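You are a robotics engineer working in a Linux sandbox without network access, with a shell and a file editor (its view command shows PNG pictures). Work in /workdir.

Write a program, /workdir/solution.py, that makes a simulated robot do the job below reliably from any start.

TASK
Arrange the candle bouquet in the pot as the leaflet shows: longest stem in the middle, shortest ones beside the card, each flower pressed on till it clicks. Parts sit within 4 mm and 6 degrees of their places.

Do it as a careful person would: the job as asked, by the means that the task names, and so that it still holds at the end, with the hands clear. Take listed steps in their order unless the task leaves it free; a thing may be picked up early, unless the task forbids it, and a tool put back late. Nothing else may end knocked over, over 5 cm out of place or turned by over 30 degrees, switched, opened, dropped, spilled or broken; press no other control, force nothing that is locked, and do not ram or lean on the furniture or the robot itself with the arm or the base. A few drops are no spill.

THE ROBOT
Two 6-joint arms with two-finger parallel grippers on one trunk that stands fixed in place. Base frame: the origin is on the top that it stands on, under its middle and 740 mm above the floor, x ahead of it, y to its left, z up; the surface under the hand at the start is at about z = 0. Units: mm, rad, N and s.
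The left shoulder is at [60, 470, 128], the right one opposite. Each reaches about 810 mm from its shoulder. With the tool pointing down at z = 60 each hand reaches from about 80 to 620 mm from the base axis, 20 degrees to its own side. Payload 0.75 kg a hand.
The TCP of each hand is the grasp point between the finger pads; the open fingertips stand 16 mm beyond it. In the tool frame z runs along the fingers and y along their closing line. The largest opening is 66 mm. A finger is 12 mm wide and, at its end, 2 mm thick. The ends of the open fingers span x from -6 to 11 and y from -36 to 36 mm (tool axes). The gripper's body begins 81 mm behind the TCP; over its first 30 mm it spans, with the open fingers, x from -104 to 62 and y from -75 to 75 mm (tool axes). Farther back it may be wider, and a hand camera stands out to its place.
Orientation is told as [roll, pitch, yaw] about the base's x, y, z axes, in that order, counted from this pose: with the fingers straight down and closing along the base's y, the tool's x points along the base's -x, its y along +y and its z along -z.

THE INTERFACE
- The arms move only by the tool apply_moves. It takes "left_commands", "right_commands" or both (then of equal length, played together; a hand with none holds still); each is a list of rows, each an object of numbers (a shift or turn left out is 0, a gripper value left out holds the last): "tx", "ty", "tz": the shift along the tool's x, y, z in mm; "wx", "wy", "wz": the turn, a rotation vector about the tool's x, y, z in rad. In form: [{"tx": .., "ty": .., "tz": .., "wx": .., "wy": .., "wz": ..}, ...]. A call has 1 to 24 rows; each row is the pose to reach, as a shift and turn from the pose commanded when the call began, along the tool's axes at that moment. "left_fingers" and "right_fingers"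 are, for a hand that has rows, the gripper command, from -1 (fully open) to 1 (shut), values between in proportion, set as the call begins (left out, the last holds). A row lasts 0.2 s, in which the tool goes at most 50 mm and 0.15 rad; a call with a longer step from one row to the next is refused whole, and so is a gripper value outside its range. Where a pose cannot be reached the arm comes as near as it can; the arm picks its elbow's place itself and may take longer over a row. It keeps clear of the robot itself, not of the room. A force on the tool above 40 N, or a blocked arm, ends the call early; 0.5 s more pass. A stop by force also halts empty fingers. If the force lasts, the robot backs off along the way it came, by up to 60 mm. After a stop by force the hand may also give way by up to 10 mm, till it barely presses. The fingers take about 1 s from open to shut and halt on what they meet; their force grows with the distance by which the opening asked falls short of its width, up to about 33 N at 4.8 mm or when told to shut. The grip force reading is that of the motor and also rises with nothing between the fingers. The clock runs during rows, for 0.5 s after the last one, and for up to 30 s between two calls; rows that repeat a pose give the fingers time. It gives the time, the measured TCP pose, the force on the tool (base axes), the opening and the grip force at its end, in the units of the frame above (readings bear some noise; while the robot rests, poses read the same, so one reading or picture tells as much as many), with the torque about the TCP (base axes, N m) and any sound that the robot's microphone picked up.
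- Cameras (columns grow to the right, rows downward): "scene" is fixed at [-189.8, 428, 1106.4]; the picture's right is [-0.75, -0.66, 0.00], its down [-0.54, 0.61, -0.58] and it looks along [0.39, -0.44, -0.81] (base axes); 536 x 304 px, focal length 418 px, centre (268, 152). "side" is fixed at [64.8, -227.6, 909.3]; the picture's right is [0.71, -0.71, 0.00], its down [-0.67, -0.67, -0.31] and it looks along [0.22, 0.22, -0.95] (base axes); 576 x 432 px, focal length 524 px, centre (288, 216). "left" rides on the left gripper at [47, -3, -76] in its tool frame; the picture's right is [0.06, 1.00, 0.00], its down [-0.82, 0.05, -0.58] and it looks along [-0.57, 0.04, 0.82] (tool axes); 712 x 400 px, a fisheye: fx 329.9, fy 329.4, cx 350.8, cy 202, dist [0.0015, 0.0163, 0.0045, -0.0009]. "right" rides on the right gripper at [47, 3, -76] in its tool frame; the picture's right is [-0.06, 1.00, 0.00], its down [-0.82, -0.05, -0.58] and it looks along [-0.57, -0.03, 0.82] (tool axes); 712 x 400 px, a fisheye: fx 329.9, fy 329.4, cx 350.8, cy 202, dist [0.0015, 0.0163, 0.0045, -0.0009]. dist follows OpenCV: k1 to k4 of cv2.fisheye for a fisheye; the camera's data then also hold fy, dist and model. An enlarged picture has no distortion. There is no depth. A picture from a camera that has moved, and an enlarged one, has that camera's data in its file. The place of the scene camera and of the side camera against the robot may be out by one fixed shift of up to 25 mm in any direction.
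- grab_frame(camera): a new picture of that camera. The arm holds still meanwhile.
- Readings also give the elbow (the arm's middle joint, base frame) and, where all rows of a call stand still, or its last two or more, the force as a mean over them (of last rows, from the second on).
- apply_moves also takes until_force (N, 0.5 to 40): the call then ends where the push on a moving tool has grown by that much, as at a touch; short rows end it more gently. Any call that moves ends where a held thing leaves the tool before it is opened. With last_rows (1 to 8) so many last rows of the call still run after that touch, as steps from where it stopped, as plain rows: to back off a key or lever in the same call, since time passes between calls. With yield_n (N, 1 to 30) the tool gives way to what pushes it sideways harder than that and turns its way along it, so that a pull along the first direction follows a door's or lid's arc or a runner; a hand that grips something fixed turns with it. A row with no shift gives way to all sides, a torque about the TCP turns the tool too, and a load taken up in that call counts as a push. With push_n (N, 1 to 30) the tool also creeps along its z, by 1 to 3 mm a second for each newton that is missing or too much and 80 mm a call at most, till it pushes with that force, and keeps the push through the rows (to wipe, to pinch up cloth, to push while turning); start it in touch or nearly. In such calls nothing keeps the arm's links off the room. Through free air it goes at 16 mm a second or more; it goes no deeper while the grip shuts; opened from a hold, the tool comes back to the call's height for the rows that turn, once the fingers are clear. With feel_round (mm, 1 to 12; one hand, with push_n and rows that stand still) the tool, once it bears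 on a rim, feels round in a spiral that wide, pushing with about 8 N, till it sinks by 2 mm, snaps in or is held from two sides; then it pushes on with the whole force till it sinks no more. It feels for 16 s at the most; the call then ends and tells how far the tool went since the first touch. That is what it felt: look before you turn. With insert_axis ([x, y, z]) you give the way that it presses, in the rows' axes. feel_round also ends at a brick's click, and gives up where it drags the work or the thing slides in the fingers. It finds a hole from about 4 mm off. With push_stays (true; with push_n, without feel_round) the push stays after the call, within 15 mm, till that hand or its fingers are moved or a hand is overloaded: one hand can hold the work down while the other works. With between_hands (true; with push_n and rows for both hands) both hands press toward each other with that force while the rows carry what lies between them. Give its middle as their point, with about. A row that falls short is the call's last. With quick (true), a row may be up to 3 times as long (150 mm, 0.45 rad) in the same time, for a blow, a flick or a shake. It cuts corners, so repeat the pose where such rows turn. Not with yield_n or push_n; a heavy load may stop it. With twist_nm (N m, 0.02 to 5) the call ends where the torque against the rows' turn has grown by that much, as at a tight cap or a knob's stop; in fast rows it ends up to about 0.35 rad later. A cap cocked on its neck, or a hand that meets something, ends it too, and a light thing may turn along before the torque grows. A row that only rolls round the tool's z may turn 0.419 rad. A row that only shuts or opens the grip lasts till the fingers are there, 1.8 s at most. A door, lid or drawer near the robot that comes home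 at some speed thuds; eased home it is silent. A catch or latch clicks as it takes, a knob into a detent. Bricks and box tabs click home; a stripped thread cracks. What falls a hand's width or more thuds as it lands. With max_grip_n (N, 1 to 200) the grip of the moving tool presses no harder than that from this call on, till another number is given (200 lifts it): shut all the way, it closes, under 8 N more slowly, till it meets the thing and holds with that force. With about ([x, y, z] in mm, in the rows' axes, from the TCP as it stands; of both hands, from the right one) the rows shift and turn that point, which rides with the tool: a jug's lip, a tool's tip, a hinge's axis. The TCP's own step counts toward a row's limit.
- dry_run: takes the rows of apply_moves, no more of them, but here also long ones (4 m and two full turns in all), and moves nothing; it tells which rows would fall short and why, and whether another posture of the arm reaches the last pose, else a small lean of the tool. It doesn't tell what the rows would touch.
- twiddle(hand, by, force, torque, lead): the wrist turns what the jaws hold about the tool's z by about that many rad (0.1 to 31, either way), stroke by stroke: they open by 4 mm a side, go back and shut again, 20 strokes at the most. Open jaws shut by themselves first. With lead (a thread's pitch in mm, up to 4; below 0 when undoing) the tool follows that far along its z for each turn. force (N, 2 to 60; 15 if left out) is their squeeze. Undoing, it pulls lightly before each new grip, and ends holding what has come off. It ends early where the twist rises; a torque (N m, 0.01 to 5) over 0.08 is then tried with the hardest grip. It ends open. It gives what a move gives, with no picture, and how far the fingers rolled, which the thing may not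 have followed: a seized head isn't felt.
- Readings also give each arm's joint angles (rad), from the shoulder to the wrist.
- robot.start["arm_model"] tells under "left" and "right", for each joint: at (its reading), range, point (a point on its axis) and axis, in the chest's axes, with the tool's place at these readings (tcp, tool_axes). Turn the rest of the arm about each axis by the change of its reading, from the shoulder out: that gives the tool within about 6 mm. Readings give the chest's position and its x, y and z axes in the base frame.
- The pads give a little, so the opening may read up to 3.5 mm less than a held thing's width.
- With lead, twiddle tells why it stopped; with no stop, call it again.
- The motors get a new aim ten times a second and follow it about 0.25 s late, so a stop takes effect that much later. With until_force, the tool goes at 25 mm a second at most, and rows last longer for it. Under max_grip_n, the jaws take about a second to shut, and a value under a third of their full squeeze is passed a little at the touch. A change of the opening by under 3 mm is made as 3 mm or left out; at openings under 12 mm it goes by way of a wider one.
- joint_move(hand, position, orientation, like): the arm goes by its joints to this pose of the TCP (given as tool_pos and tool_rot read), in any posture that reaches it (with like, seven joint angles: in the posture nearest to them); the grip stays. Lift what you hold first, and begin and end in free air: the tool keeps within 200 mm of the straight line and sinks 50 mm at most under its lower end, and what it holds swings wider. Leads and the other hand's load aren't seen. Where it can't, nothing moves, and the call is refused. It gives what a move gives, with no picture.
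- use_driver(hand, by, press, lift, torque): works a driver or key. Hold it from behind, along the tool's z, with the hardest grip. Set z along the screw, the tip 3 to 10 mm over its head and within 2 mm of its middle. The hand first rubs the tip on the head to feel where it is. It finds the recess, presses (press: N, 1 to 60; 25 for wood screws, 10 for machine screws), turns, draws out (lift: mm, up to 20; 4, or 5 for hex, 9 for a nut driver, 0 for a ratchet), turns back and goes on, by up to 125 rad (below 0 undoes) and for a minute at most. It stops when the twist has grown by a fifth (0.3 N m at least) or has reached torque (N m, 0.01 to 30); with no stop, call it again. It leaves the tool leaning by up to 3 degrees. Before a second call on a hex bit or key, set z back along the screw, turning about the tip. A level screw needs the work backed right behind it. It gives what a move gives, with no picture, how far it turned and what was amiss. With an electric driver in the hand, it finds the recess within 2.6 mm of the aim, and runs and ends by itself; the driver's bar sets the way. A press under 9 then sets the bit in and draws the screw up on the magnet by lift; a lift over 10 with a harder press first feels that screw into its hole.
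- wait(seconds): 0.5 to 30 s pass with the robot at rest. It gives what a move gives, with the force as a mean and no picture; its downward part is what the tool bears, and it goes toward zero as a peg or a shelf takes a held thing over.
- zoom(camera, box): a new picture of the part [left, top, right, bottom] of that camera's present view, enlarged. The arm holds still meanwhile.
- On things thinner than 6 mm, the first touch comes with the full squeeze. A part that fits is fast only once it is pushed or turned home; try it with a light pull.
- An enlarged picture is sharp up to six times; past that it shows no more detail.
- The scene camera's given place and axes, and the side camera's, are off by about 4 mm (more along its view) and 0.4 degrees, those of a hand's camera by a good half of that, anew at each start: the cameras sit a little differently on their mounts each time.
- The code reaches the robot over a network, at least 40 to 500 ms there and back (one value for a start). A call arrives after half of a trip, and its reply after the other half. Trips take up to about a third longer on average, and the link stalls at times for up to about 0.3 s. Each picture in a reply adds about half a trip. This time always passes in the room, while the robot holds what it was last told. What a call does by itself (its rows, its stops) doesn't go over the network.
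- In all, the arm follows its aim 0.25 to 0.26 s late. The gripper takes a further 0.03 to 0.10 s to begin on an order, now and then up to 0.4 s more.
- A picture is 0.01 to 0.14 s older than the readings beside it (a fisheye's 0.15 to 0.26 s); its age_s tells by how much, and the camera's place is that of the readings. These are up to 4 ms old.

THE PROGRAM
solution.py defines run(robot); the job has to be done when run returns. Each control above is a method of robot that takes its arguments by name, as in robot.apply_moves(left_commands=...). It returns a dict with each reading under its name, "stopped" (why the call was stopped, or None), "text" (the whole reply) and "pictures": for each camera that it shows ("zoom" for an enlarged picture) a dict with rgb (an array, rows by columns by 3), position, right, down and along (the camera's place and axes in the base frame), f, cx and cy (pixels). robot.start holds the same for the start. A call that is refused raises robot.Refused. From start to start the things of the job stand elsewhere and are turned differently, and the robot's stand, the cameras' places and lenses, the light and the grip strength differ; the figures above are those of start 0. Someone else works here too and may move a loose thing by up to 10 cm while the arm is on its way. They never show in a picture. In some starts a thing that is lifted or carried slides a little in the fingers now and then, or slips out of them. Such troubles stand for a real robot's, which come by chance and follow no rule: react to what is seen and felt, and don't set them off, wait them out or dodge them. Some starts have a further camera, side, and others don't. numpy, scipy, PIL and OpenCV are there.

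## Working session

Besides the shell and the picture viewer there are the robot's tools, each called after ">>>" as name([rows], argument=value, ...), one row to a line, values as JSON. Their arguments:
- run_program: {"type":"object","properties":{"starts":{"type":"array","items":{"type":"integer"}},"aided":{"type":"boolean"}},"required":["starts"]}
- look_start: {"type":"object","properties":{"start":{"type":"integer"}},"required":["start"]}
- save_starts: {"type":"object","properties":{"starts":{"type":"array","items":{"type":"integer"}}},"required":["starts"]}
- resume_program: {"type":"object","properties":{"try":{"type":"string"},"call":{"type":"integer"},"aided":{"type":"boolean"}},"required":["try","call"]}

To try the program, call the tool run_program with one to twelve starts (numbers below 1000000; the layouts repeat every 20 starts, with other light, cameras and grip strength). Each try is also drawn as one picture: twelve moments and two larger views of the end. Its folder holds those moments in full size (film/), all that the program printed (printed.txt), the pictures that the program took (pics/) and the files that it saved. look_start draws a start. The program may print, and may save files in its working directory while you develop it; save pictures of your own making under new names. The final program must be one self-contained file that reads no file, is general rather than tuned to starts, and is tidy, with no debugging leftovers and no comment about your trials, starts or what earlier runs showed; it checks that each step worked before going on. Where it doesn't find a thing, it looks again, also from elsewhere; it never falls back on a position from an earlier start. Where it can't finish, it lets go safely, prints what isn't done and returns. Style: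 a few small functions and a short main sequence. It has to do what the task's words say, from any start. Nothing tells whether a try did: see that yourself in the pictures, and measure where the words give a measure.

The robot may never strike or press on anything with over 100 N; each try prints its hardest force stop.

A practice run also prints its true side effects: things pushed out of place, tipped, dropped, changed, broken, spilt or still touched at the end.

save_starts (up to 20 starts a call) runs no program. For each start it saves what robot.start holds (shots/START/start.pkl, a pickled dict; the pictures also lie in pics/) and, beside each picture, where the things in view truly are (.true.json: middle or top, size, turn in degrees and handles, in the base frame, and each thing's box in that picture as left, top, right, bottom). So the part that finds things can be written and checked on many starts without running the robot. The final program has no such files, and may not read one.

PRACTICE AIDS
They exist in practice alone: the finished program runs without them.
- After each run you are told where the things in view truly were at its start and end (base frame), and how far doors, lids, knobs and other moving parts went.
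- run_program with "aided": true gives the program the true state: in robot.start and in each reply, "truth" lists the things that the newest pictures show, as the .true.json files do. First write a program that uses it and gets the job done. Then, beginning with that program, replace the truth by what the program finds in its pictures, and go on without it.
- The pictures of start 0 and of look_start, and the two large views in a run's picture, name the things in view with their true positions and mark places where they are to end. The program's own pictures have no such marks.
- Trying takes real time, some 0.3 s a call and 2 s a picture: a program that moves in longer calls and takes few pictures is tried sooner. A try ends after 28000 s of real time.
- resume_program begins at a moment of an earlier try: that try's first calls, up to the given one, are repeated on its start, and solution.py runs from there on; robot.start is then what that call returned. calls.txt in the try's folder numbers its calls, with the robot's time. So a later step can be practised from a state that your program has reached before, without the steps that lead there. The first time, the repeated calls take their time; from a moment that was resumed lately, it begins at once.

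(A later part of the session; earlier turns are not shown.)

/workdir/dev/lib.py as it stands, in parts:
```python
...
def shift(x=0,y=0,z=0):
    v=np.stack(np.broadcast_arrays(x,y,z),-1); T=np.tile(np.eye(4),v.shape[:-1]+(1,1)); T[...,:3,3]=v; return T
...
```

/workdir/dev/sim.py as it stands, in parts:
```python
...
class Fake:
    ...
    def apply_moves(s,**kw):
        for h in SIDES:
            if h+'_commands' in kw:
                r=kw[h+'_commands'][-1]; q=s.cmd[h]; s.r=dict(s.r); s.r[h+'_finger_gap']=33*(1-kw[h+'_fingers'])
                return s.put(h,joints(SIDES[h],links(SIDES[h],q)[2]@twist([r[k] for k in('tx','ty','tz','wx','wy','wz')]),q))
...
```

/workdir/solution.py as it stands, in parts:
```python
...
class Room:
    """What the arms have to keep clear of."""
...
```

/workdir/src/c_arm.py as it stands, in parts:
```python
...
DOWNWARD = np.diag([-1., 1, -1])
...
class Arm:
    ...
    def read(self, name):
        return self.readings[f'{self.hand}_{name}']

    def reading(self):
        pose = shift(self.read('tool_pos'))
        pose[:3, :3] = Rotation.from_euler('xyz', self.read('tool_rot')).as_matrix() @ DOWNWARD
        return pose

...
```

```bash
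cd /workdir; cat src/g_pot.py src/h_survey.py; sed -n '1085,1136p' runs/042_start304/calls.txt | tr '\n' ';'
```

```text
# ---------------------------------------------------------------- finding the pot, and calibrating on it

SWEEP = [(230, 150), (380, 170), (330, 20), (380, -50), (330, -210), (140, -120)]
TABLE = grid(np.arange(0, 541, 4), np.arange(-360, 361, 4), np.arange(2, 180, 4)).astype(np.float32)


def sweep(room):
    """Whole frames of the table from above, from many sides, taken by empty hands."""
    views, arms = [], [arm for arm in room.arms if not arm.load]
    for x, y in SWEEP:
        arm = arms[0 if y > 0 else -1]
        park(room, room.other(arm))
        for slopes in (45, 60), (60, 85):
            with suppress(NoWay):
                turn_to(room, arm, np.array([[x, y, 40]]), slopes, [view.pose for view in views[-2:]], closest=270)
                views.append(View(room, arm))
    park(room, arm)
    return views


def fit_body(pose, view):
    return fit(Thing(POT_BODY, pose), [view], [30, 30, .05, .001], -30, reaches=(60, 40, 25, 15, 8, 5))[:2]


def move_pot(room, pose):
    for thing in room.placed.values():
        thing.pose = pose @ inv(room.pot.pose) @ thing.pose
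    room.pot = room.pot or Thing(POT, pose)
    room.pot.pose = pose


def find_pot(room, views):
    """The pot stands where most views show clay, turned so that its holes fall on dark spots."""
    points = TABLE[:, :, 13]
    votes = sum(likeness(view.sample(spots), 'clay') * view.shows(spots)
                for view in views for spots in [view.project(points)])
    votes = ndimage.gaussian_filter(votes, 8)
    pose, darkness = shift([*points.reshape(-1, 3)[votes.argmax(), :2], POT_TOP]), 0
    turns = spin(np.radians(np.arange(0, 360, 2)))
    for view in views:
        seen, match = fit_body(pose, view)
        light = view.sample(view.project(carry(seen @ turns, [[x, y, -1] for *_, x, y in HOLES + [SLOT]])))[..., 2]
        darkness = darkness + (np.median(light) - light).clip(0, .6).sum(1) * (match > .4)
    pose = pose @ turns[ndimage.gaussian_filter1d(darkness, 1.5, mode='wrap').argmax()]
    pot, _ = best_fit([Thing(POT, pose)], views, [9, .01, 1e-4, .05], shake=2, reaches=(25, 12, 8, 6, 5))
    if not darkness.any():
        raise Trouble('the pot is not to be seen')
    move_pot(room, pot.pose)


def adjust(room, sightings):
    """Fit the pot's place and both arms' calibrations to all sightings of the pot."""
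    def misfit(x):
        room.pot.pose = shift([*x[:2], POT_TOP]) @ spin(x[2])
        gaps = [x[3:]]
        for arm, values in zip(room.arms, x[3:].reshape(2, -1)):
            arm.calibration = values * SPREAD
            if sightings[arm]:
                q, seen = map(np.array, zip(*sightings[arm]))
                gaps += list(untwist(inv(room.pot.pose) @ arm.eye(q) @ seen) / np.repeat([.7, .0035], 3))
        return np.concatenate(gaps)

    start = np.r_[untwist(room.pot.pose)[[0, 1, 5]], np.ravel([arm.calibration / SPREAD for arm in room.arms])]
    misfit(least_squares(misfit, start, loss='soft_l1', f_scale=2, ftol=1e-4).x)


def calibrate(room, sightings, slopes, count):
    """Add about count sightings of the pot for each arm."""
    for arm in room.arms:
        park(room, room.other(arm))
        seen = sightings[arm]
        wanted, eyes = len(seen) + count, [arm.eye(q) for q, _ in seen]
        for _ in range(2 * count):
            turn_to(room, arm, corners(room.pot), slopes, eyes, [room.pot], roll=1.)
            pose, match = fit_body(room.pot.pose, View(room, arm))
            limit = max(80 / (1 + len(seen)), 16)
            if match < .2 or norm((pose - room.pot.pose)[:3, 3]) > limit:
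                raise Trouble('the pot is not where it was')
            view = View(room, arm, corners(Thing(POT, pose)))
            eyes.append(view.pose)
            turned = [Thing(POT, pose @ spin(angle)) for angle in (-.12, 0, .12)]
            pot, match = best_fit(turned, [view], [9, 9, .1, .1], reaches=(6, 4, 3, 2, 1.5))
            if match > .5 and norm(untwist(inv(room.pot.pose) @ pot.pose)[3:]) < limit / 300:
                seen.append((view.q, view.offset @ inv(view.pose) @ pot.pose))
                adjust(room, sightings)
            if len(seen) == wanted:
                break
        if len(seen) < 3:
            raise Trouble(f'the {arm.hand} camera does not make out the pot')


# ---------------------------------------------------------------- finding the parts

def hulls(room, views):
    """For each colour, the cells over the table that most views show in it, placed things left out."""
    cells, colours = TABLE.reshape(-1, 3), ('leaf', 'pink', 'purple', 'yellow', 'wood', 'white')
    votes = np.zeros((len(cells), len(colours)), np.int8)
    for view in views:
        least = view.tone[..., 2] - norm(view.tone[..., :2], axis=-1)
        bright = (ndimage.white_tophat(least, 25) > .2) & (likeness(view.tone, 'white') > 1.3)
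        masks = [likeness(view.tone, colour) > .6 for colour in colours[:-1]] + [bright]
        seen = np.dstack([cv2.dilate(mask.astype(np.uint8), np.ones((3, 3))) for mask in masks]) > 0
        dark, clay = (likeness(view.tone, colour) > .5 for colour in ('dark', 'clay'))
        ballots = np.where(seen, 2, np.where(np.array([dark, dark | clay])[..., None], 0, -3)).astype(np.int8)
        for part in np.array_split(np.arange(len(cells)), 8):
            spots = view.project(cells[part])
            part, (u, v) = part[view.shows(spots)], spots[view.shows(spots)].round().astype(int).T
            votes[part] += ballots[(cells[part, 2] < POT_TOP).astype(int), v, u]
    found = {}
    for colour, count in zip(colours, votes.T):
        points = cells[count > 4].astype(float)
        for thing in [room.pot, *room.placed.values()]:
            points = points[distance(thing, points) > (2 if thing is room.pot else 10)]
        found[colour] = points
    return found


def clusters(points, least):
    """The groups of cells that nearly adjoin."""
    cells, mask = tuple(((points - TABLE[0, 0, 0]) / 4).round().astype(int).T), np.zeros(TABLE.shape[:3], bool)
    mask[cells] = True
    labels = ndimage.label(ndimage.binary_dilation(mask), np.ones((3, 3, 3)))[0][cells]
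    return [points[labels == label] for label in np.flatnonzero(np.bincount(labels) >= least)]


def main_axis(points):
    return np.linalg.eigh(np.cov(points.T))[1][:, -1]


def heading_of(points):
    """The turn that lays x along the points, as seen from above."""
    return spin(np.arctan2(*main_axis(points[:, :2])[::-1]))


def blobs(group):
    """The middles of the round heaps in a group of cells."""
    while len(group) > 150:
        middle = group[np.argmax((cdist(group[::9], group) < 18).sum(1)) * 9]
        for _ in range(4):
            middle = group[norm(group - middle, axis=1) < 26].mean(0)
        yield middle
        group = group[norm(group - middle, axis=1) > 32]


def attitudes(kind, middle, leans, count=1):
    """A flower there, leaning by each of the leans (degrees) in count directions."""
    turns = [spin(2 * np.pi * i / count) @ pitch(np.radians(lean)) for lean in leans for i in range(count if lean else 1)]
    return [Thing(kind, shift(middle) @ turn @ rise(-kind.centre)) for turn in turns]


def guesses(colour, group):
    """For each thing that may have given these cells, the poses that it may have."""
    middle, size = group.mean(0), np.ptp(group, axis=0)
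    if colour == 'white':
        leans = [spin(angle, 1, 2) @ rise(-53) for angle in (0, 1.57, -1.57)]
        return [[Thing(CARD, shift(middle) @ heading_of(group) @ lean) for lean in leans]] * int(28 < norm(size) < 90)
    if colour == 'leaf':
        axis = main_axis(group)
        along, top = (group - middle) @ axis, group[:, 2].max()
        standing = size[2] > .6 * norm(size[:2])
        kind = min((LONG, MEDIUM, SHORT), key=lambda kind: abs(kind.length - (top - 2 if standing else np.ptp(along))))
        ends = [(middle + along.max() * axis, axis), (middle + along.min() * axis, -axis)]
        ends += [([*middle[:2], kind.length + 6], np.array([0, 0, 1]))] * int(standing)
        return [[Thing(kind, pointing(*end) @ rise(-kind.length)) for end in ends]]
    kind = next(kind for kind in FLOWERS if kind.colour == colour)
    return [attitudes(kind, middle, (0, 90), 5) for middle in blobs(group)] if size.max() < 110 else []


def find_block(cells, views):
    """The block, from the cells that look like wood."""
    for group in clusters(cells[cells[:, 2] < 20], 2000):
        guess = Thing(BLOCK, shift(group.mean(0) * [1, 1, 0]) @ heading_of(group))
        block, match = best_fit([guess], views, [8, .01, 1e-4, .1], shake=1, reaches=(12, 8, 6, 5))
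        if match > .3:
            return block
    raise Trouble('the block is not to be seen')


def plausible(room, thing):
    """Whether a part may be there: it rests on something, is not where something else is, and is not of the next kit."""
    points, middle, things = thing.points, thing.middle, room.things()
    gap = min(points[:, 2].min(), *(distance(other, points).min() for other in things))
    alone = all(distance(other, middle) > (8 if other.kind.colour == thing.kind.colour else -8) for other in things)
    ours = middle[1] < min(room.loose[0].middle[1] + 85, TABLE[..., 1].max() - 25)
    return gap < 10 and points[:, 2].min() > -14 and alone and ours


def find_parts(room, views):
    """Note the block and the loose parts; return the kinds that are missing."""
    room.loose, cells = [], hulls(room, views)
    room.loose = [block := find_block(cells.pop('wood'), views)]
    groups = [(colour, group) for colour, points in cells.items() for group in clusters(points, 15)]
    if len(fallen := cells['leaf'][cells['leaf'][:, 2] < 20]) > 15:     # the pot may hide the middle of a lying stem
        groups.append(('leaf', fallen))
    options = [things for colour, group in groups for things in guesses(colour, group)]
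    options += [[Thing(seat.kind, block.pose @ turn @ seat.pose) for turn in TURNS[::18]] for seat in SEATS]
    options += [[Thing(place.kind, room.pot.pose @ place.pose)] for place, stem in STEM_UNDER.items()
                if stem in room.placed and place not in room.placed]
    missing = [place.kind for place in PLACES if place not in room.placed]
    for kind in {load.kind for load in room.held()} & set(missing):
        missing.remove(kind)
    found = [best_fit(things, views, [5, 4, .04, .1], things[0].kind.centre, shake=1, reaches=(12, 8, 6, 5))
             for things in options if things[0].kind in missing]
    for thing, match in sorted(found, key=lambda result: -result[1]):
        if match > .22 and thing.kind in missing and plausible(room, thing):
            missing.remove(thing.kind)
            room.loose.append(thing)
    return missing


def find_placed(room, views):
    """Note which places are filled. A flower counts only if it has clicked."""
    for place in PLACES:
        if any(STEM_UNDER.get(other) is place for other in room.placed):
            continue
        part = room.placed.get(place, Thing(place.kind, room.pot.pose @ place.pose))
        match = best_fit([part], views, [2, 1, .01, .01], shake=1, reaches=(6, 4, 3))[1]
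        if match > .45 and place not in STEM_UNDER:
            room.placed[place] = part
        elif match < .12:
            room.placed.pop(place, None)


def survey(room):
    """Find the pot and the parts; the first time, calibrate the arms as well."""
    for arm in room.arms:
        park(room, arm)
    room.unseen = max([190] + [corners(part)[:, 2].max() + 10 for part in room.placed.values()])
    room.loose = []
    views, sightings = sweep(room), {arm: [] for arm in room.arms}
    find_pot(room, views)
    if not room.calibrated:
        calibrate(room, sightings, (40, 80), 4)
        for view in views:
            view.place()
    find_placed(room, views)
    if find_parts(room, views):
        find_parts(room, views + sweep(room))
    room.unseen = 0
    room.extend([room.pot] if room.calibrated else room.things())
    if not room.calibrated:
        room.left = max(thing.middle[1] for thing in room.things()) + 85
        calibrate(room, sightings, (20, 45), 3)
        room.calibrated = True


def watch(room, arm):
    """Make sure, with this arm's camera as it stands, that no bare table shows where a thing should be.

    Glare and the blur between two colours look grey too, so each fresh survey calls for stronger evidence.
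    """
    view = View(room, arm)
    glare = view.tone[..., 2] + arm.white[2] > np.log(256)
    bare = ndimage.binary_erosion(likeness(view.tone, 'table') & ~glare)
    for thing, limit in [(room.pot, .25)] + [(part, .5) for part in room.loose if part.kind in FLOWERS]:
        spots = view.project(corners(thing, 12))
        u, v = spots[view.shows(spots)].round().astype(int).T
        if bare[v, u].sum() / len(spots) > limit + .1 * room.setbacks:
            raise Trouble(f'the {thing.kind.name} is not where it was')


def opening(flower, views):
    """Roughly the way that a flower opens: there the folds of its petals cast fine shadows, while the rest is smooth."""
    ways, score = unit(RANDOM.normal(size=(2000, 3))), 0
    for view in views:
        back = view.pose[:3, 3] - flower.middle
        facing, scale = ways[ways @ unit(back) > .4], view.camera['f'] / norm(back)
        fine, coarse = (cv2.GaussianBlur(view.tone[..., 2], (0, 0), size * scale) for size in (.3, 1))
        spots = view.project(flower.middle + (flower.kind.solids[0][0] - 2) * facing).astype(np.float32)[None]
        folds = cv2.remap(abs(fine - coarse), spots[..., 0], spots[..., 1], cv2.INTER_LINEAR)[0].clip(0, .07)
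        cosines = ways @ facing.T
        score += ((cosines > (.7 if flower.kind is TULIP else .37)) | (cosines < -.98)) @ (folds - .03)
    return ways[score.argmax()]


def slips(part):
    """A stem or the card as it may be mistaken: end for end, or shifted along its length."""
    return [Thing(part.kind, part.pose @ rise(part.kind.centre + along) @ pitch(angle) @ rise(-part.kind.centre))
            for along, angle in product(range(-36, 37, 12), (0, np.pi))]


def refit(guesses, views, tilt=.2):
    kind = guesses[0].kind
    thing, match = best_fit(guesses, views, [5, 4, tilt, .4], kind.centre, shake=1, reaches=(8, 5, 4, 3, 2, 1.5))
    if match < .25:
        raise Trouble(f'the {kind.name} is not where it was')
    return thing


def bearing(room, arm, flower, views):
    """Find out whether a flower stands, or else how it lies."""
    kind, middle = flower.kind, flower.middle
    if opening(flower, views)[2] > .9:
        return refit(attitudes(kind, middle, [0]), views, 1e-4)
    views = views + [look(room, arm, [flower], (30, 60), [view.pose for view in views])]
    way = opening(flower, views)
    fallen = sorted(attitudes(kind, middle, (40, 58, 90, 120, 153), 16), key=lambda thing: -thing.pose[:3, 2] @ way)
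    return refit(fallen[:12] + attitudes(kind, middle, [90] * (kind is TULIP), 16), views, .05)


def inspect(room, part):
    """Measure a loose part from close by."""
    arm, views, is_flower = room.arms[int(part.middle[1] < 0)], [], part.kind in FLOWERS
    park(room, room.other(arm))
    for slopes in (50, 70) if is_flower else (35, 55), (30, 50):
        views.append(look(room, arm, [part], slopes, [view.pose for view in views]))
        watch(room, room.other(arm))
        found = refit(attitudes(part.kind, part.middle, (0, 90), 8) if is_flower else slips(part), views)
    if is_flower:
        found = bearing(room, arm, found, views)
    lowest = found.points[:, 2].min()
    gap = lowest - BLOCK.length * (lowest > 18)     # it rests on the table or on the block
    part.pose = rise(-gap * (gap < 2.5)) @ found.pose
    room.extend([part])


1085 1648.9 s grab_frame;1086 1650.2 s wait;1087 1650.7 s zoom;1088 1652.9 s apply_moves;1089 1654.1 s wait;1090 1654.3 s grab_frame;1091 1655.7 s wait;1092 1655.9 s zoom;1093 1658.0 s apply_moves;1094 1660.3 s apply_moves;1095 1662.6 s apply_moves;1096 1664.1 s apply_moves;1097 1665.8 s apply_moves;1098 1667.9 s apply_moves;1099 1671.0 s apply_moves;1100 1672.9 s joint_move;1101 1674.7 s apply_moves;1102 1676.0 s joint_move;1103 1677.2 s wait;1104 1677.4 s grab_frame;1105 1679.5 s joint_move;1106 1680.7 s wait;1107 1680.9 s grab_frame;1108 1683.0 s joint_move;1109 1684.2 s wait;1110 1684.4 s grab_frame;1111 1686.3 s joint_move;1112 1687.5 s wait;1113 1687.8 s grab_frame;1114 1690.0 s joint_move;1115 1692.0 s joint_move;1116 1693.2 s wait;1117 1693.4 s grab_frame;1118 1695.1 s joint_move;1119 1696.3 s wait;1120 1696.5 s grab_frame;1121 1698.2 s joint_move;1122 1700.4 s joint_move;1123 1701.6 s wait;1124 1701.8 s grab_frame;1125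 1704.0 s joint_move;1126 1705.2 s wait;1127 1705.4 s grab_frame;1128 1707.3 s joint_move;1129 1708.9 s joint_move;1130 1710.1 s wait;1131 1710.4 s grab_frame;1132 1712.5 s joint_move;1133 1714.2 s joint_move;1134 1715.4 s wait;1135 1715.6 s grab_frame;1136 1718.2 s joint_move;
```

```bash
cd /workdir; cat > /tmp/sheet.py <<'E'
import sys,glob,cv2,numpy as np
run=sys.argv[1]; ids=sys.argv[3:]
ims=[]
for i in ids:
    f=glob.glob(f'{run}/pics/{int(i):03d}_*.png')[0]
    im=cv2.imread(f); h,w=im.shape[:2]; s=min(420/w,420/h); im=cv2.resize(im,None,fx=s,fy=s,interpolation=cv2.INTER_AREA)
    c=np.zeros((420,420,3),np.uint8); c[:im.shape[0],:im.shape[1]]=im
    cv2.putText(c,f.split('/')[-1],(4,16),0,.5,(0,255,255),1); ims.append(c)
while len(ims)%4: ims.append(np.zeros_like(ims[0]))
cv2.imwrite(sys.argv[2],np.vstack([np.hstack(ims[i:i+4]) for i in range(0,len(ims),4)]))
E
ls runs/042_start304/pics | grep zoom.png | awk -F_ '$1>1050' | tr '\n' ' '; python3 /tmp/sheet.py runs/042_start304 /tmp/s304.png 1076 1082 1085 1091 1103 1108 1147 1152 1161 1166 1242 1247
```

```text
1076_zoom.png 1082_zoom.png 1085_zoom.png 1091_zoom.png 1103_zoom.png 1108_zoom.png 1141_zoom.png 1146_zoom.png 1156_zoom.png 1161_zoom.png 1217_zoom.png 1222_zoom.png 1231_zoom.png 1236_zoom.png 1299_zoom.png 1304_zoom.png 1313_zoom.png 1318_zoom.png 1373_zoom.png 1378_zoom.png 1388_zoom.png 1393_zoom.png 1452_zoom.png 1457_zoom.png 1466_zoom.png 1471_zoom.png 1529_zoom.png 1534_zoom.png 1543_zoom.png 1548_zoom.png 1602_zoom.png 1607_zoom.png 1616_zoom.png 1621_zoom.png Traceback (most recent call last):
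  File "/tmp/sheet.py", line 5, in <module>
    f=glob.glob(f'{run}/pics/{int(i):03d}_*.png')[0]
      ~~~~~~~~~~~~~~~~~~~~~~~~~~~~~~~~~~~~~~~~~~~^^^
IndexError: list index out of range
```

```bash
cd /workdir; python3 /tmp/sheet.py runs/042_start304 /tmp/s304.png 1103 1108 1141 1146 1156 1161 1231 1236 1313 1318 1388 1393; ls runs/042_start304/pics | grep png | awk -F_ '$1>1070 && $1<1250' | tr '\n' ' '
```

```text
1076_zoom.png 1082_zoom.png 1085_zoom.png 1087_right.png 1091_zoom.png 1093_right.png 1101_right.png 1103_zoom.png 1106_right.png 1108_zoom.png 1117_right.png 1141_zoom.png 1143_left.png 1146_zoom.png 1148_left.png 1153_left.png 1156_zoom.png 1159_left.png 1161_zoom.png 1173_left.png 1176_left.png 1179_left.png 1182_left.png 1186_left.png 1189_left.png 1193_right.png 1196_right.png 1200_right.png 1204_right.png 1208_right.png 1212_right.png 1217_zoom.png 1219_left.png 1222_zoom.png 1224_left.png 1229_left.png 1231_zoom.png 1234_left.png 1236_zoom.png 
```

View /tmp/s304.png

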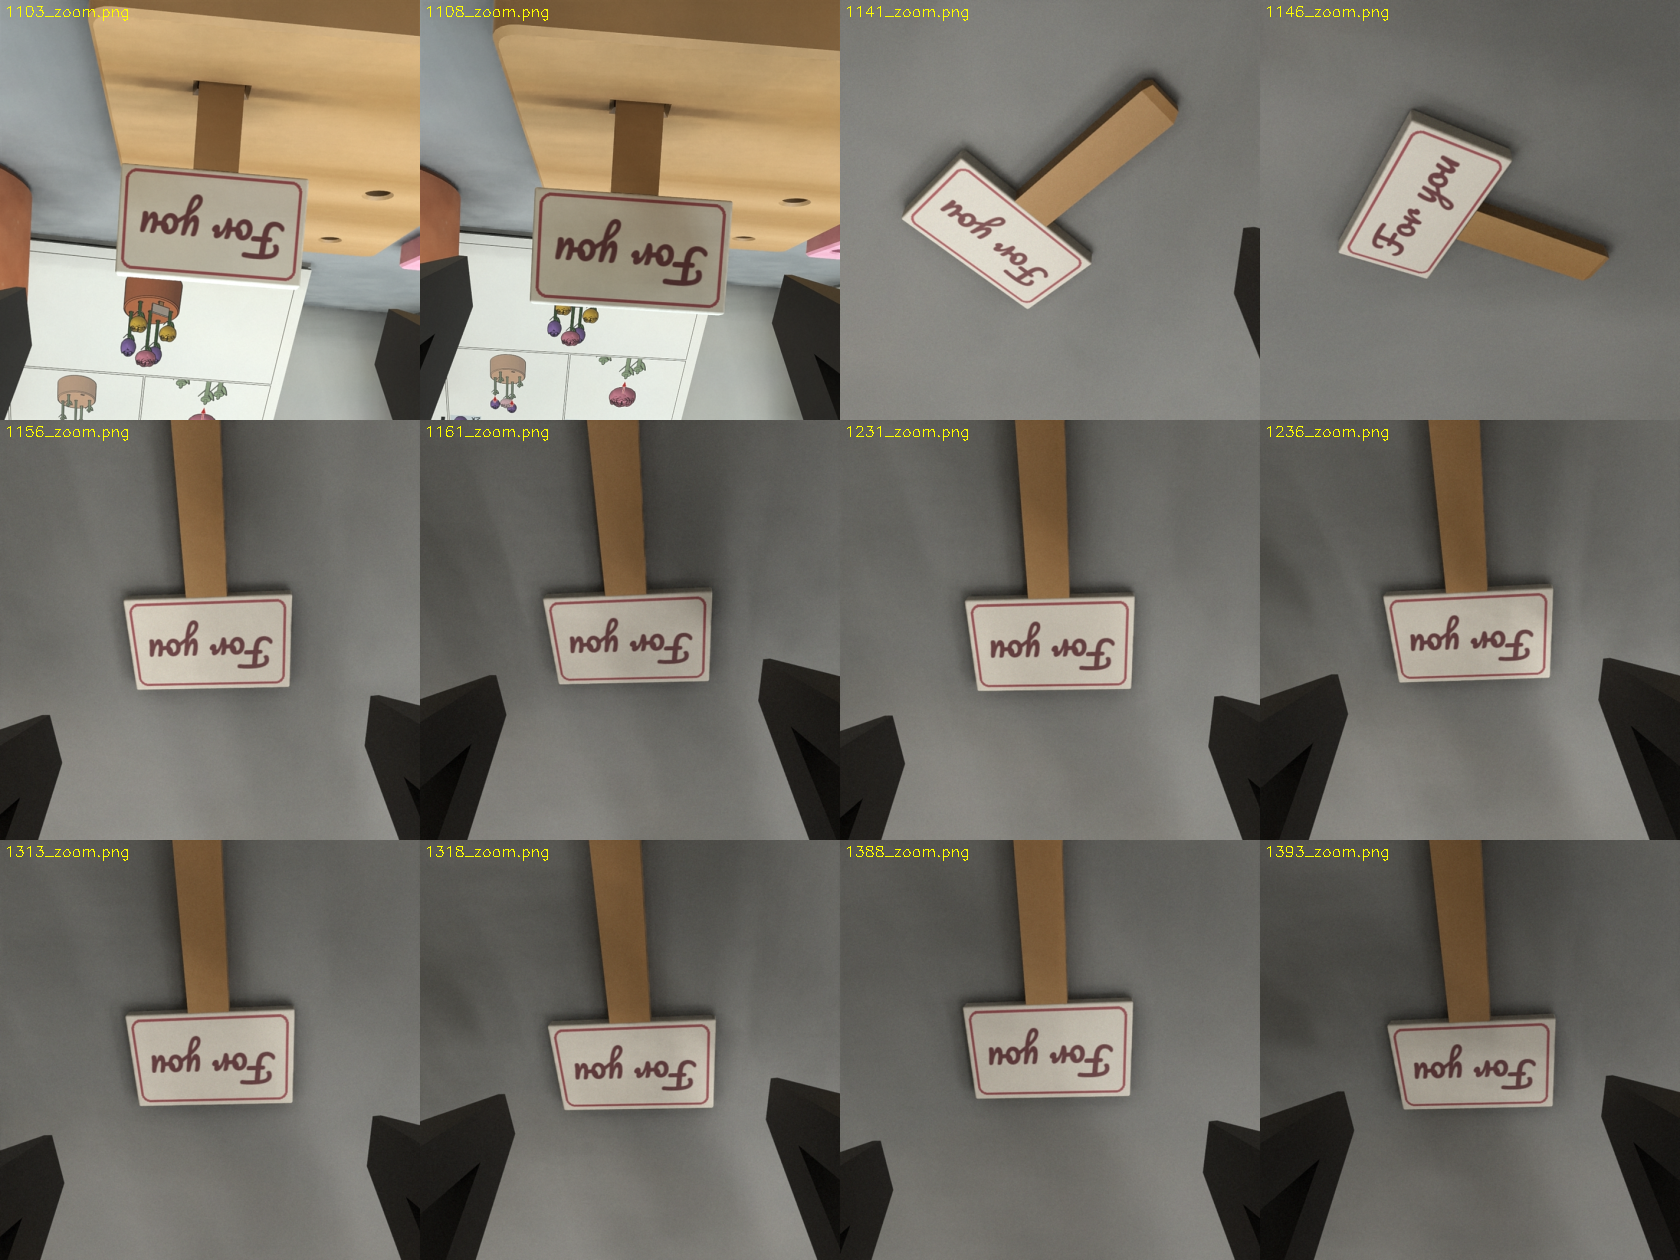

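```bash
cd /workdir; cat mk.sh; cat dev/goon.py; cat dev/rec.py; cat > dev/probe304.py <<'E'


def run(robot):
    room = Room(robot)
    arm = room.arms[1]
    def show(tag):
        t = arm.reading()
        print(tag, np.round(t[:3, 3], 1), 'z-axis', np.round(t[:3, 2], 2), 'F', np.round(arm.read('force'), 1), 'gap', arm.read('finger_gap'))
    show('start')
    print([(t.get('name'), t.get('middle')) for t in robot.start.get('truth', [])])
    for i in range(14):
        down = -arm.reading()[2, :3]
        room.readings.update(robot.apply_moves(right_commands=[dict(zip(('tx', 'ty', 'tz'), (1.5 * down).tolist()))] * 2))
        show(i)
    room.readings.update(robot.apply_moves(right_commands=[{}] * 8, right_fingers=1))
    show('shut')
    robot.grab_frame(camera='right')
E
cp solution.py /tmp/solution_j.py; cat > /tmp/roomstub.txt <<'E'
E
grep -n "pictures" src/c_arm.py
```

```text
#!/bin/bash
cd /workdir; cat src/*.py $@ > solution.py

def run(robot):
    global Room
    room=restore(robot,'033_start227',1021,227); Room=lambda r:room
    try: _run(ROBOT)
    except Exception: log(traceback.format_exc())
    log('END',len(ROOM.placed))

# ---- development only
import pickle, os, json, time, sys, traceback
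np.set_printoptions(suppress=True,linewidth=200,precision=1)
LOG=open('log.txt','w')
ROBOT=None; ROOM=None
def log(*a): print(f"{ROBOT.n:4d} {ROBOT.last['time_s']:6.0f}s",*a,file=LOG,flush=True)
class Rec:
    def __init__(s,robot): s.r=robot; s.start=robot.start; s.Refused=robot.Refused; s.n=0; s.truth=robot.start.get('truth'); s.last=robot.start; s.all={}
    def __getattr__(s,name):
        def f(**kw):
            s.n+=1; r=getattr(s.r,name)(**kw); s.truth=r.get('truth',s.truth)
            if 'time_s' in r: s.last=r; s.cpu=time.process_time()
            if r.get('stopped') or r.get('heard'): log('  #',name,r.get('stopped'),r.get('heard'))
            if name in('grab_frame','zoom'):
                for p in r.get('pictures',{}).values(): s.rgb=p['rgb']
            return r
        return f
_init=View.__init__
def _view(s,room,arm,*a,**k):
    _init(s,room,arm,*a,**k); s.n=arm.robot.n; s.truth=arm.robot.truth
    os.makedirs('views',exist_ok=True); cv2.imwrite(f'views/{s.n:04d}.jpg',arm.robot.rgb[...,::-1],[cv2.IMWRITE_JPEG_QUALITY,97,cv2.IMWRITE_JPEG_SAMPLING_FACTOR,cv2.IMWRITE_JPEG_SAMPLING_FACTOR_444])
    pickle.dump(dict(hand=arm.hand,q=s.q,camera=s.camera,offset=s.offset,pose=s.pose,white=arm.white,truth=s.truth,tool=arm.tool(),cal=arm.calibration,
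      state=dict(pot=ROOM.pot and ROOM.pot.pose,loose=[(t.kind.name,t.pose) for t in ROOM.loose],placed={PLACES.index(p):t.pose for p,t in ROOM.placed.items()},far=ROOM.far,left=ROOM.left,
      arms={a.hand:dict(q=a.q,cal=a.calibration,mount=a.mount,gap=a.read('finger_gap'),width=a.width,load=a.load and (a.load.kind.name,a.load.pose)) for a in ROOM.arms})),open(f'views/{s.n:04d}.pkl','wb'))
View.__init__=_view
KINDS={'long flower stem':LONG,'medium flower stem':MEDIUM,'short flower stem':SHORT,'greeting pick':CARD,'pink peony candle':PEONY,'purple tulip candle':TULIP,'yellow rose candle':ROSE,'terracotta pot':POT,'stem block':BLOCK}
def true(kind,near):
    L=[t for t in ROBOT.truth or [] if KINDS.get(t['name']) is kind]
    if not L: return None
    t=min(L,key=lambda t:norm(np.array(t['centre'])-near)); return '(%d %d %d y%d t%d)'%(*t['centre'],t['yaw'],t['tilt'])
def true_off(place):
    T=ROBOT.truth or []; p=[t for t in T if KINDS.get(t['name']) is POT]; L=[t for t in T if KINDS.get(t['name']) is place.kind]
    if not(p and L): return ''
    P=shift([*p[0]['centre'][:2],75])@spin(np.radians(p[0]['yaw'])); g=(P@place.pose@rise(place.kind.length/2))[:3,3]
    t=min(L,key=lambda t:norm(t['centre']-g)); return 'true %.1f t%d'%(norm(t['centre']-g),t['tilt'])
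def say(t):
    c=(t.pose@rise(t.kind.length/2))[:3,3]; a=t.pose[:3,2]; tilt=np.degrees(np.arccos(np.clip(a[2],-1,1)))
    yaw=np.degrees(np.arctan2(a[1],a[0]) if tilt>30 else np.arctan2(t.pose[1,0],t.pose[0,0]))
    return '%s[%.1f %.1f %.1f y%.0f t%.1f]%s'%(t.kind.name[:5],*c,yaw,tilt,true(t.kind,c) or '')
def wrap(name,before=None,after=None,owner=None):
    f=getattr(owner,name) if owner else globals()[name]
    def g(*a,**k):
        if before: before(*a,**k)
        r=f(*a,**k)
        if after: after(r,*a,**k)
        return r
    setattr(owner,name,g) if owner else globals().__setitem__(name,g)
def _room(r,s,robot):
    global ROOM; ROOM=s
wrap('__init__',after=_room,owner=Room)
def caller(n=3): return sys._getframe(n).f_code.co_name
def _fit(r,thing,views,*a,**k):
    if caller() in('seize','find_again','check'): log('    fit',caller(),[v.n for v in views],say(Thing(thing.kind,r[0])),'m%.2f'%r[1],'d',untwist(inv(thing.pose)@r[0])*[1,1,1,57.3,57.3,57.3])
wrap('fit',after=_fit)
def _best(r,things,views,*a,**k):
    if caller() in('in_hand','refit','calibrate') or caller()=='find_placed' and r[1]>.1: log('    best',caller(),[v.n for v in views][-3:],say(r[0]),'m%.2f'%r[1],'d',untwist(inv(things[0].pose)@r[0].pose)*[1,1,1,57.3,57.3,57.3])
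wrap('best_fit',after=_best)
wrap('find_pot',after=lambda r,room,views:log('pot',say(room.pot),[v.n for v in views]))
wrap('find_parts',after=lambda r,room,views:log('parts',' '.join(say(t) for t in room.loose),'MISSING',[k.name for k in r]))
wrap('survey',before=lambda room:log('SURVEY'),after=lambda r,room:log('surveyed',say(room.pot),'far %.0f left %.0f'%(room.far,room.left),len(room.placed),'cpu %.0f'%time.process_time()))
wrap('plan',after=lambda m,room,part,place:log('PLAN',say(part),m.arm.hand,'merit %.1f tilt %.0f z %.0f w %.0f'%(m.merit,np.degrees(np.arccos(-m.grasp.tool[2,2])),m.grasp.tool[2,3],m.grasp.width),PLACES.index(place),'' if m.place else 'RELAY %s'%m.spot[:3,3]))
wrap('plan_turn',after=lambda r,room,f:r and log('PLAN TURN',f.__name__,'%.1f'%f(room),r[0].arm.hand,PLACES.index(r[0].place),'angle %.0f merit %.1f'%(np.degrees(r[1]),r[0].merit),say(room.pot),'->',say(pulled(room,r[0].place,r[1]).pot)))
wrap('slide',after=lambda r,s,tool,*a:caller()=='turn_pot' and log('    drag',s.tool()[:3,3]-tool[:3,3],s.read('force'),s.read('finger_gap')),owner=Arm)
wrap('take',after=lambda r,room,m:log('  took gap',m.arm.read('finger_gap'),m.arm.read('force')))
wrap('settle',after=lambda r,s,tool,*a,**k:log('    settle',s.tool()[:3,3]-tool[:3,3],s.read('force')),owner=Arm)
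wrap('lower',after=lambda r,s,tool,*a,**k:log('    lower',s.tool()[:3,3]-tool[:3,3],s.read('force'),'gap',s.read('finger_gap')),owner=Arm)
wrap('straighten',before=lambda room,f,lean:log('# STRAIGHTEN',f.kind.name,lean))
wrap('feel',after=lambda r,s:log('# FEEL',ROBOT.last['text'].split('time_s')[0][:200],s.tool()[:3,3]),owner=Arm)
wrap('creep',after=lambda r,s,tool:log('    creep',s.tool()[:3,3]-tool[:3,3],s.read('force')),owner=Arm)
wrap('measure',after=lambda r,*a:log('    corr %.1f'%r))
wrap('let_go',before=lambda arm:log('  let go',arm.hand,arm.read('force'),arm.read('finger_gap')))
wrap('check',after=lambda r,room,arm,place:log('CHECK',PLACES.index(place),'%.1f'%norm(r),r,true_off(place)))
wrap('__init__',after=lambda r,s,*a:None,owner=Arm)
SWINGS=open('swings.txt','w')
_call=Arm.call
def _logged(s,control,**k):
    if control!='joint_move': return _call(s,control,**k)
    q0=s.q; t0=ROBOT.last['time_s']; c0=time.process_time()-ROBOT.__dict__.get('cpu',0)
    try: r=_call(s,control,**k)
    except Refusal: print(ROBOT.n,s.hand,'refused',*q0.round(3),*np.delete(k['like'],2).round(3),file=SWINGS,flush=True); raise
    print(ROBOT.n,s.hand,'%.2f %.2f'%(r['time_s']-t0,c0),*q0.round(3),*np.delete(k['like'],2).round(3),*s.q.round(3),'%.0f'%norm(s.read('force')),file=SWINGS,flush=True); return r
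Arm.call=_logged
def _trouble(s,*a): Exception.__init__(s,*a); isinstance(s,Refusal) and 'no way there' in a[0] or log('TROUBLE',*a,[f.name for f in traceback.extract_stack() if f.name not in('g','<module>','_trouble')][-5:])
Trouble.__init__=_trouble
_run=run
def run(robot):
    global ROBOT; ROBOT=Rec(robot)
    try: _run(ROBOT)
    except Exception: log(traceback.format_exc())
    log('END',len(ROOM.placed),'cpu %.0f'%time.process_time())
def restore(robot,run,n,start):
    """the room as it was at view n of an earlier try"""
    global ROBOT; d=pickle.load(open(f'/workdir/runs/{run}/views/{n:04d}.pkl','rb')); S=d['state']; ROBOT=Rec(robot); NAMES={k.name:k for k in KINDS.values()}
    first=pickle.load(open(f'/workdir/shots/{start}/start.pkl','rb')); ROBOT.start=dict(robot.start,pictures=first['pictures'])
    room=Room(ROBOT); room.unseen=0; room.far,room.left=S['far'],S['left']; room.calibrated=True
    room.pot=Thing(POT,S['pot']); room.loose=[Thing(NAMES[n],p) for n,p in S['loose']]; room.placed={PLACES[i]:Thing(PLACES[i].kind,p) for i,p in S['placed'].items()}
    for a in room.arms:
        A=S['arms'][a.hand]; a.calibration,a.mount,a.width=A['cal'],A['mount'],A['width']; a.load=A['load'] and Thing(NAMES[A['load'][0]],A['load'][1]); a.opening=0 if a.load else A['gap']
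        for f in sorted(glob.glob(f'/workdir/runs/{run}/views/*.pkl')):
            e=pickle.load(open(f,'rb'))
            if e['hand']==a.hand: a.white=e['white']; break
    return room
import glob
64:        self.camera = robot.start['pictures'][hand]
```

```bash
cd /workdir; cat > dev/probe304.py <<'E'


def run(robot):
    R = dict(robot.start)
    def pose():
        p = shift(R['right_tool_pos']); p[:3, :3] = Rotation.from_euler('xyz', R['right_tool_rot']).as_matrix() @ DOWNWARD
        return p
    def show(tag):
        t = pose()
        print(tag, np.round(t[:3, 3], 1), np.round(t[:3, 2], 2), 'F', np.round(R['right_force'], 1), 'gap', R['right_finger_gap'])
    show('start'); print(np.round(pose(), 3), R['right_joint angles'])
    for i in range(12):
        down = -pose()[2, :3]
        R.update(robot.apply_moves(right_commands=[dict(zip(('tx', 'ty', 'tz'), (1.5 * down).tolist()))] * 2))
        show(i)
        if i in (0, 5): robot.grab_frame(camera='right')
    R.update(robot.apply_moves(right_commands=[{}] * 8, right_fingers=1))
    show('shut')
    robot.grab_frame(camera='right')
E
./mk.sh dev/probe304.py
```

```text
(no output)
```

>>> resume_program(try="042_start304", call=1094, aided=true)

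```text
start 304: the program ran to its end; ended at 1676 s after 16 calls; force stops 1, the hardest at 47 N; side effects: fb pick is still touched; picture: runs/043_start304/film.png
truly, at the start (base frame, mm): terracotta pot middle [393.0, 26.0, 38.0], turned -2.0 degrees; long flower stem middle [329.0, 227.0, 86.0], turned -85.0 degrees; medium flower stem middle [334.0, 169.0, 67.0], turned -85.0 degrees; medium flower stem middle [270.0, 219.0, 67.0], turned -85.0 degrees; short flower stem middle [275.0, 163.0, 48.0], turned -85.0 degrees; short flower stem middle [210.0, 213.0, 48.0], turned -85.0 degrees; greeting pick middle [215.0, 158.0, 38.0], turned -85.0 degrees; pink peony candle middle [363.0, -189.0, 20.0], turned -78.0 degrees; purple tulip candle middle [230.0, 17.0, 17.0], turned 158.0 degrees; purple tulip candle middle [302.0, -117.0, 17.0], turned -98.0 degrees; yellow rose candle middle [224.0, -137.0, 19.0], turned 164.0 degrees; yellow rose candle middle [40.0, -100.0, 19.0], turned 99.0 degrees; stem block middle [272.0, 191.0, 14.0], turned -85.0 degrees; brass-footed wick middle [230.0, 375.0, 45.0], turned -90.0 degrees; yellow wax layer middle [320.0, 390.0, 8.0], turned -90.0 degrees; leaflet middle [586.0, 51.0, 133.0], turned -92.0 degrees
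truly, at the end (base frame, mm): terracotta pot middle [393.0, 25.0, 38.0], turned -1.0 degrees; long flower stem middle [394.0, 30.0, 125.0], turned -42.0 degrees; medium flower stem middle [428.0, 57.0, 106.0], turned -62.0 degrees; medium flower stem middle [360.0, 58.0, 106.0], turned 47.0 degrees; short flower stem middle [431.0, 4.0, 87.0], turned -72.0 degrees; short flower stem middle [355.0, 6.0, 87.0], turned -83.0 degrees; greeting pick middle [159.0, -210.0, 3.0], turned -12.0 degrees; pink peony candle middle [396.0, 31.0, 215.0], turned -24.0 degrees; purple tulip candle middle [428.0, 57.0, 180.0], turned 57.0 degrees; purple tulip candle middle [360.0, 58.0, 180.0], turned 160.0 degrees; yellow rose candle middle [355.0, 6.0, 140.0], turned -145.0 degrees; yellow rose candle middle [431.0, 4.0, 139.0], turned 10.0 degrees; short wick middle [-162.0, -248.0, 35.0], turned 180.0 degrees; brass-footed wick middle [230.0, 375.0, 45.0], turned -90.0 degrees; yellow wax layer middle [320.0, 390.0, 8.0], turned -90.0 degrees; brass-footed wick middle [230.0, 445.0, 45.0], turned -90.0 degrees
start [ 168.6 -197.9   20. ] [ 0.04  0.   -1.  ] F [-0.2  1.1  3.6] gap 58.0
[[-2.680e-01 -9.630e-01  3.700e-02  1.686e+02]
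 [-9.630e-01  2.690e-01  1.000e-03 -1.979e+02]
 [-1.100e-02 -3.500e-02 -9.990e-01  2.000e+01]
 [ 0.000e+00  0.000e+00  0.000e+00  1.000e+00]] [1.215, 0.042, 0.0, 2.285, -0.047, 0.803, -0.051]
0 [ 168.6 -198.    18.4] [ 0.04 -0.   -1.  ] F [-2.  -0.8  7.9] gap 58.0
1 [ 168.7 -198.    18.4] [ 0.04 -0.   -1.  ] F [-1.4 -1.1 14.8] gap 58.0
2 [ 168.7 -197.8   18.3] [ 0.04  0.   -1.  ] F [-2.2 -2.2 20.6] gap 58.0
3 [ 168.7 -197.7   18.3] [ 0.04  0.   -1.  ] F [-2.4 -3.9 24. ] gap 58.0
4 [ 168.7 -197.5   18.2] [ 0.04  0.   -1.  ] F [-3.7 -6.2 31.7] gap 58.0
5 [ 168.7 -197.5   18.3] [ 0.04  0.   -1.  ] F [-3.9 -8.1 36.6] gap 58.0
6 [ 168.5 -197.3   18.5] [ 0.04  0.01 -1.  ] F [-0.5 -0.1  3.3] gap 58.0
7 [ 168.6 -197.4   18.5] [ 0.04  0.01 -1.  ] F [-1.6 -3.1  5.4] gap 58.0
8 [ 168.6 -197.2   18.5] [ 0.04  0.01 -1.  ] F [-2.  -2.5  7.3] gap 58.0
9 [ 168.6 -197.    18.5] [ 0.03  0.01 -1.  ] F [-2.2 -4.3 14.2] gap 58.0
10 [ 168.7 -197.    18.3] [ 0.03  0.01 -1.  ] F [-2.5 -7.1 19.1] gap 58.0
11 [ 168.7 -196.9   18.3] [ 0.03  0.01 -1.  ] F [-2.2 -7.5 23.2] gap 58.0
shut [ 165.5 -191.9   17.8] [ 0.04  0.02 -1.  ] F [-5.1 -4.6 16.1] gap 41.0
```

```bash
cd /workdir; grep -l RELAY runs/*/log.txt | while read f; do echo $f; grep -A14 "RELAY" $f | grep -c . ; done | paste - - | tail -30; python3 - <<'E'
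import glob,pickle,numpy as np
np.set_printoptions(precision=1,suppress=True)
for run in sorted(glob.glob('runs/0[23][0-9]_start*')):
    try: L=open(run+'/log.txt').read()
    except: continue
    import re
    for m in re.finditer(r'fit seize \[(\d+)\] greet\[([^\]]*)\](\S*.*?) m',L):
        n=int(m.group(1)); v=m.group(2).split()
        if float(v[2])<8:
            try: d=pickle.load(open(f'{run}/views/{n:04d}.pkl','rb'))
            except Exception as e: continue
            P=[p for k,p in d['state']['loose'] if k=='greeting pick'][0]
            print(run,n,v,m.group(3),'roll %.1f pitch %.1f'%(np.degrees(P[2,0]),np.degrees(P[2,2])),'mid z %.1f'%(P[2,3]+52*P[2,2]),'tool tilt',np.degrees(d['tool'][2,:2]))
E
```

```text
runs/015_start5/log.txt	15
runs/017_start3/log.txt	15
runs/017_start5/log.txt	15
runs/020_start11/log.txt	15
runs/020_start18/log.txt	68
runs/020_start4/log.txt	47
runs/022_start24/log.txt	47
runs/022_start35/log.txt	15
runs/022_start38/log.txt	58
runs/023_start26/log.txt	15
runs/024_start57/log.txt	60
runs/025_start69/log.txt	15
runs/026_start65/log.txt	15
runs/027_start81/log.txt	64
runs/027_start89/log.txt	47
runs/027_start94/log.txt	15
runs/027_start97/log.txt	45
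runs/033_start104/log.txt	15
runs/033_start227/log.txt	82
runs/035_start243/log.txt	15
runs/035_start269/log.txt	15
runs/022_start24 1095 ['270.6', '-94.9', '2.1', 'y141', 't88.8'] (267 -92 2 y51 t90) roll -0.1 pitch 1.2 mid z 3.1 tool tilt [13.8  0.3]
runs/022_start24 1100 ['270.7', '-95.0', '1.3', 'y141', 't88.8'] (267 -92 2 y51 t90) roll -0.1 pitch 1.2 mid z 2.5 tool tilt [13.7 -0.3]
runs/022_start38 1056 ['258.3', '123.5', '1.9', 'y-149', 't90.4'] (254 124 2 y121 t90) roll 0.6 pitch -0.4 mid z 2.3 tool tilt [15.3  0.4]
runs/022_start38 1061 ['258.6', '123.3', '1.2', 'y-149', 't90.4'] (254 124 2 y121 t90) roll 0.6 pitch -0.4 mid z 1.7 tool tilt [14.9  0.9]
runs/027_start94 1401 ['245.5', '64.6', '2.5', 'y-142', 't88.5'] (239 64 2 y127 t90) roll 3.4 pitch 1.5 mid z 3.6 tool tilt [-13.4   3.7]
runs/027_start94 1406 ['246.1', '64.9', '2.1', 'y-142', 't88.4'] (239 64 2 y127 t90) roll 3.3 pitch 1.5 mid z 3.1 tool tilt [-13.    3.1]
runs/033_start104 1012 ['222.4', '21.2', '2.2', 'y-158', 't89.5'] (218 24 2 y113 t90) roll -0.2 pitch 0.5 mid z 2.4 tool tilt [-0.5 -0.1]
runs/033_start104 1017 ['222.6', '20.8', '1.8', 'y-158', 't89.5'] (218 24 2 y113 t90) roll -0.2 pitch 0.5 mid z 2.3 tool tilt [-0.5 -0.4]
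```

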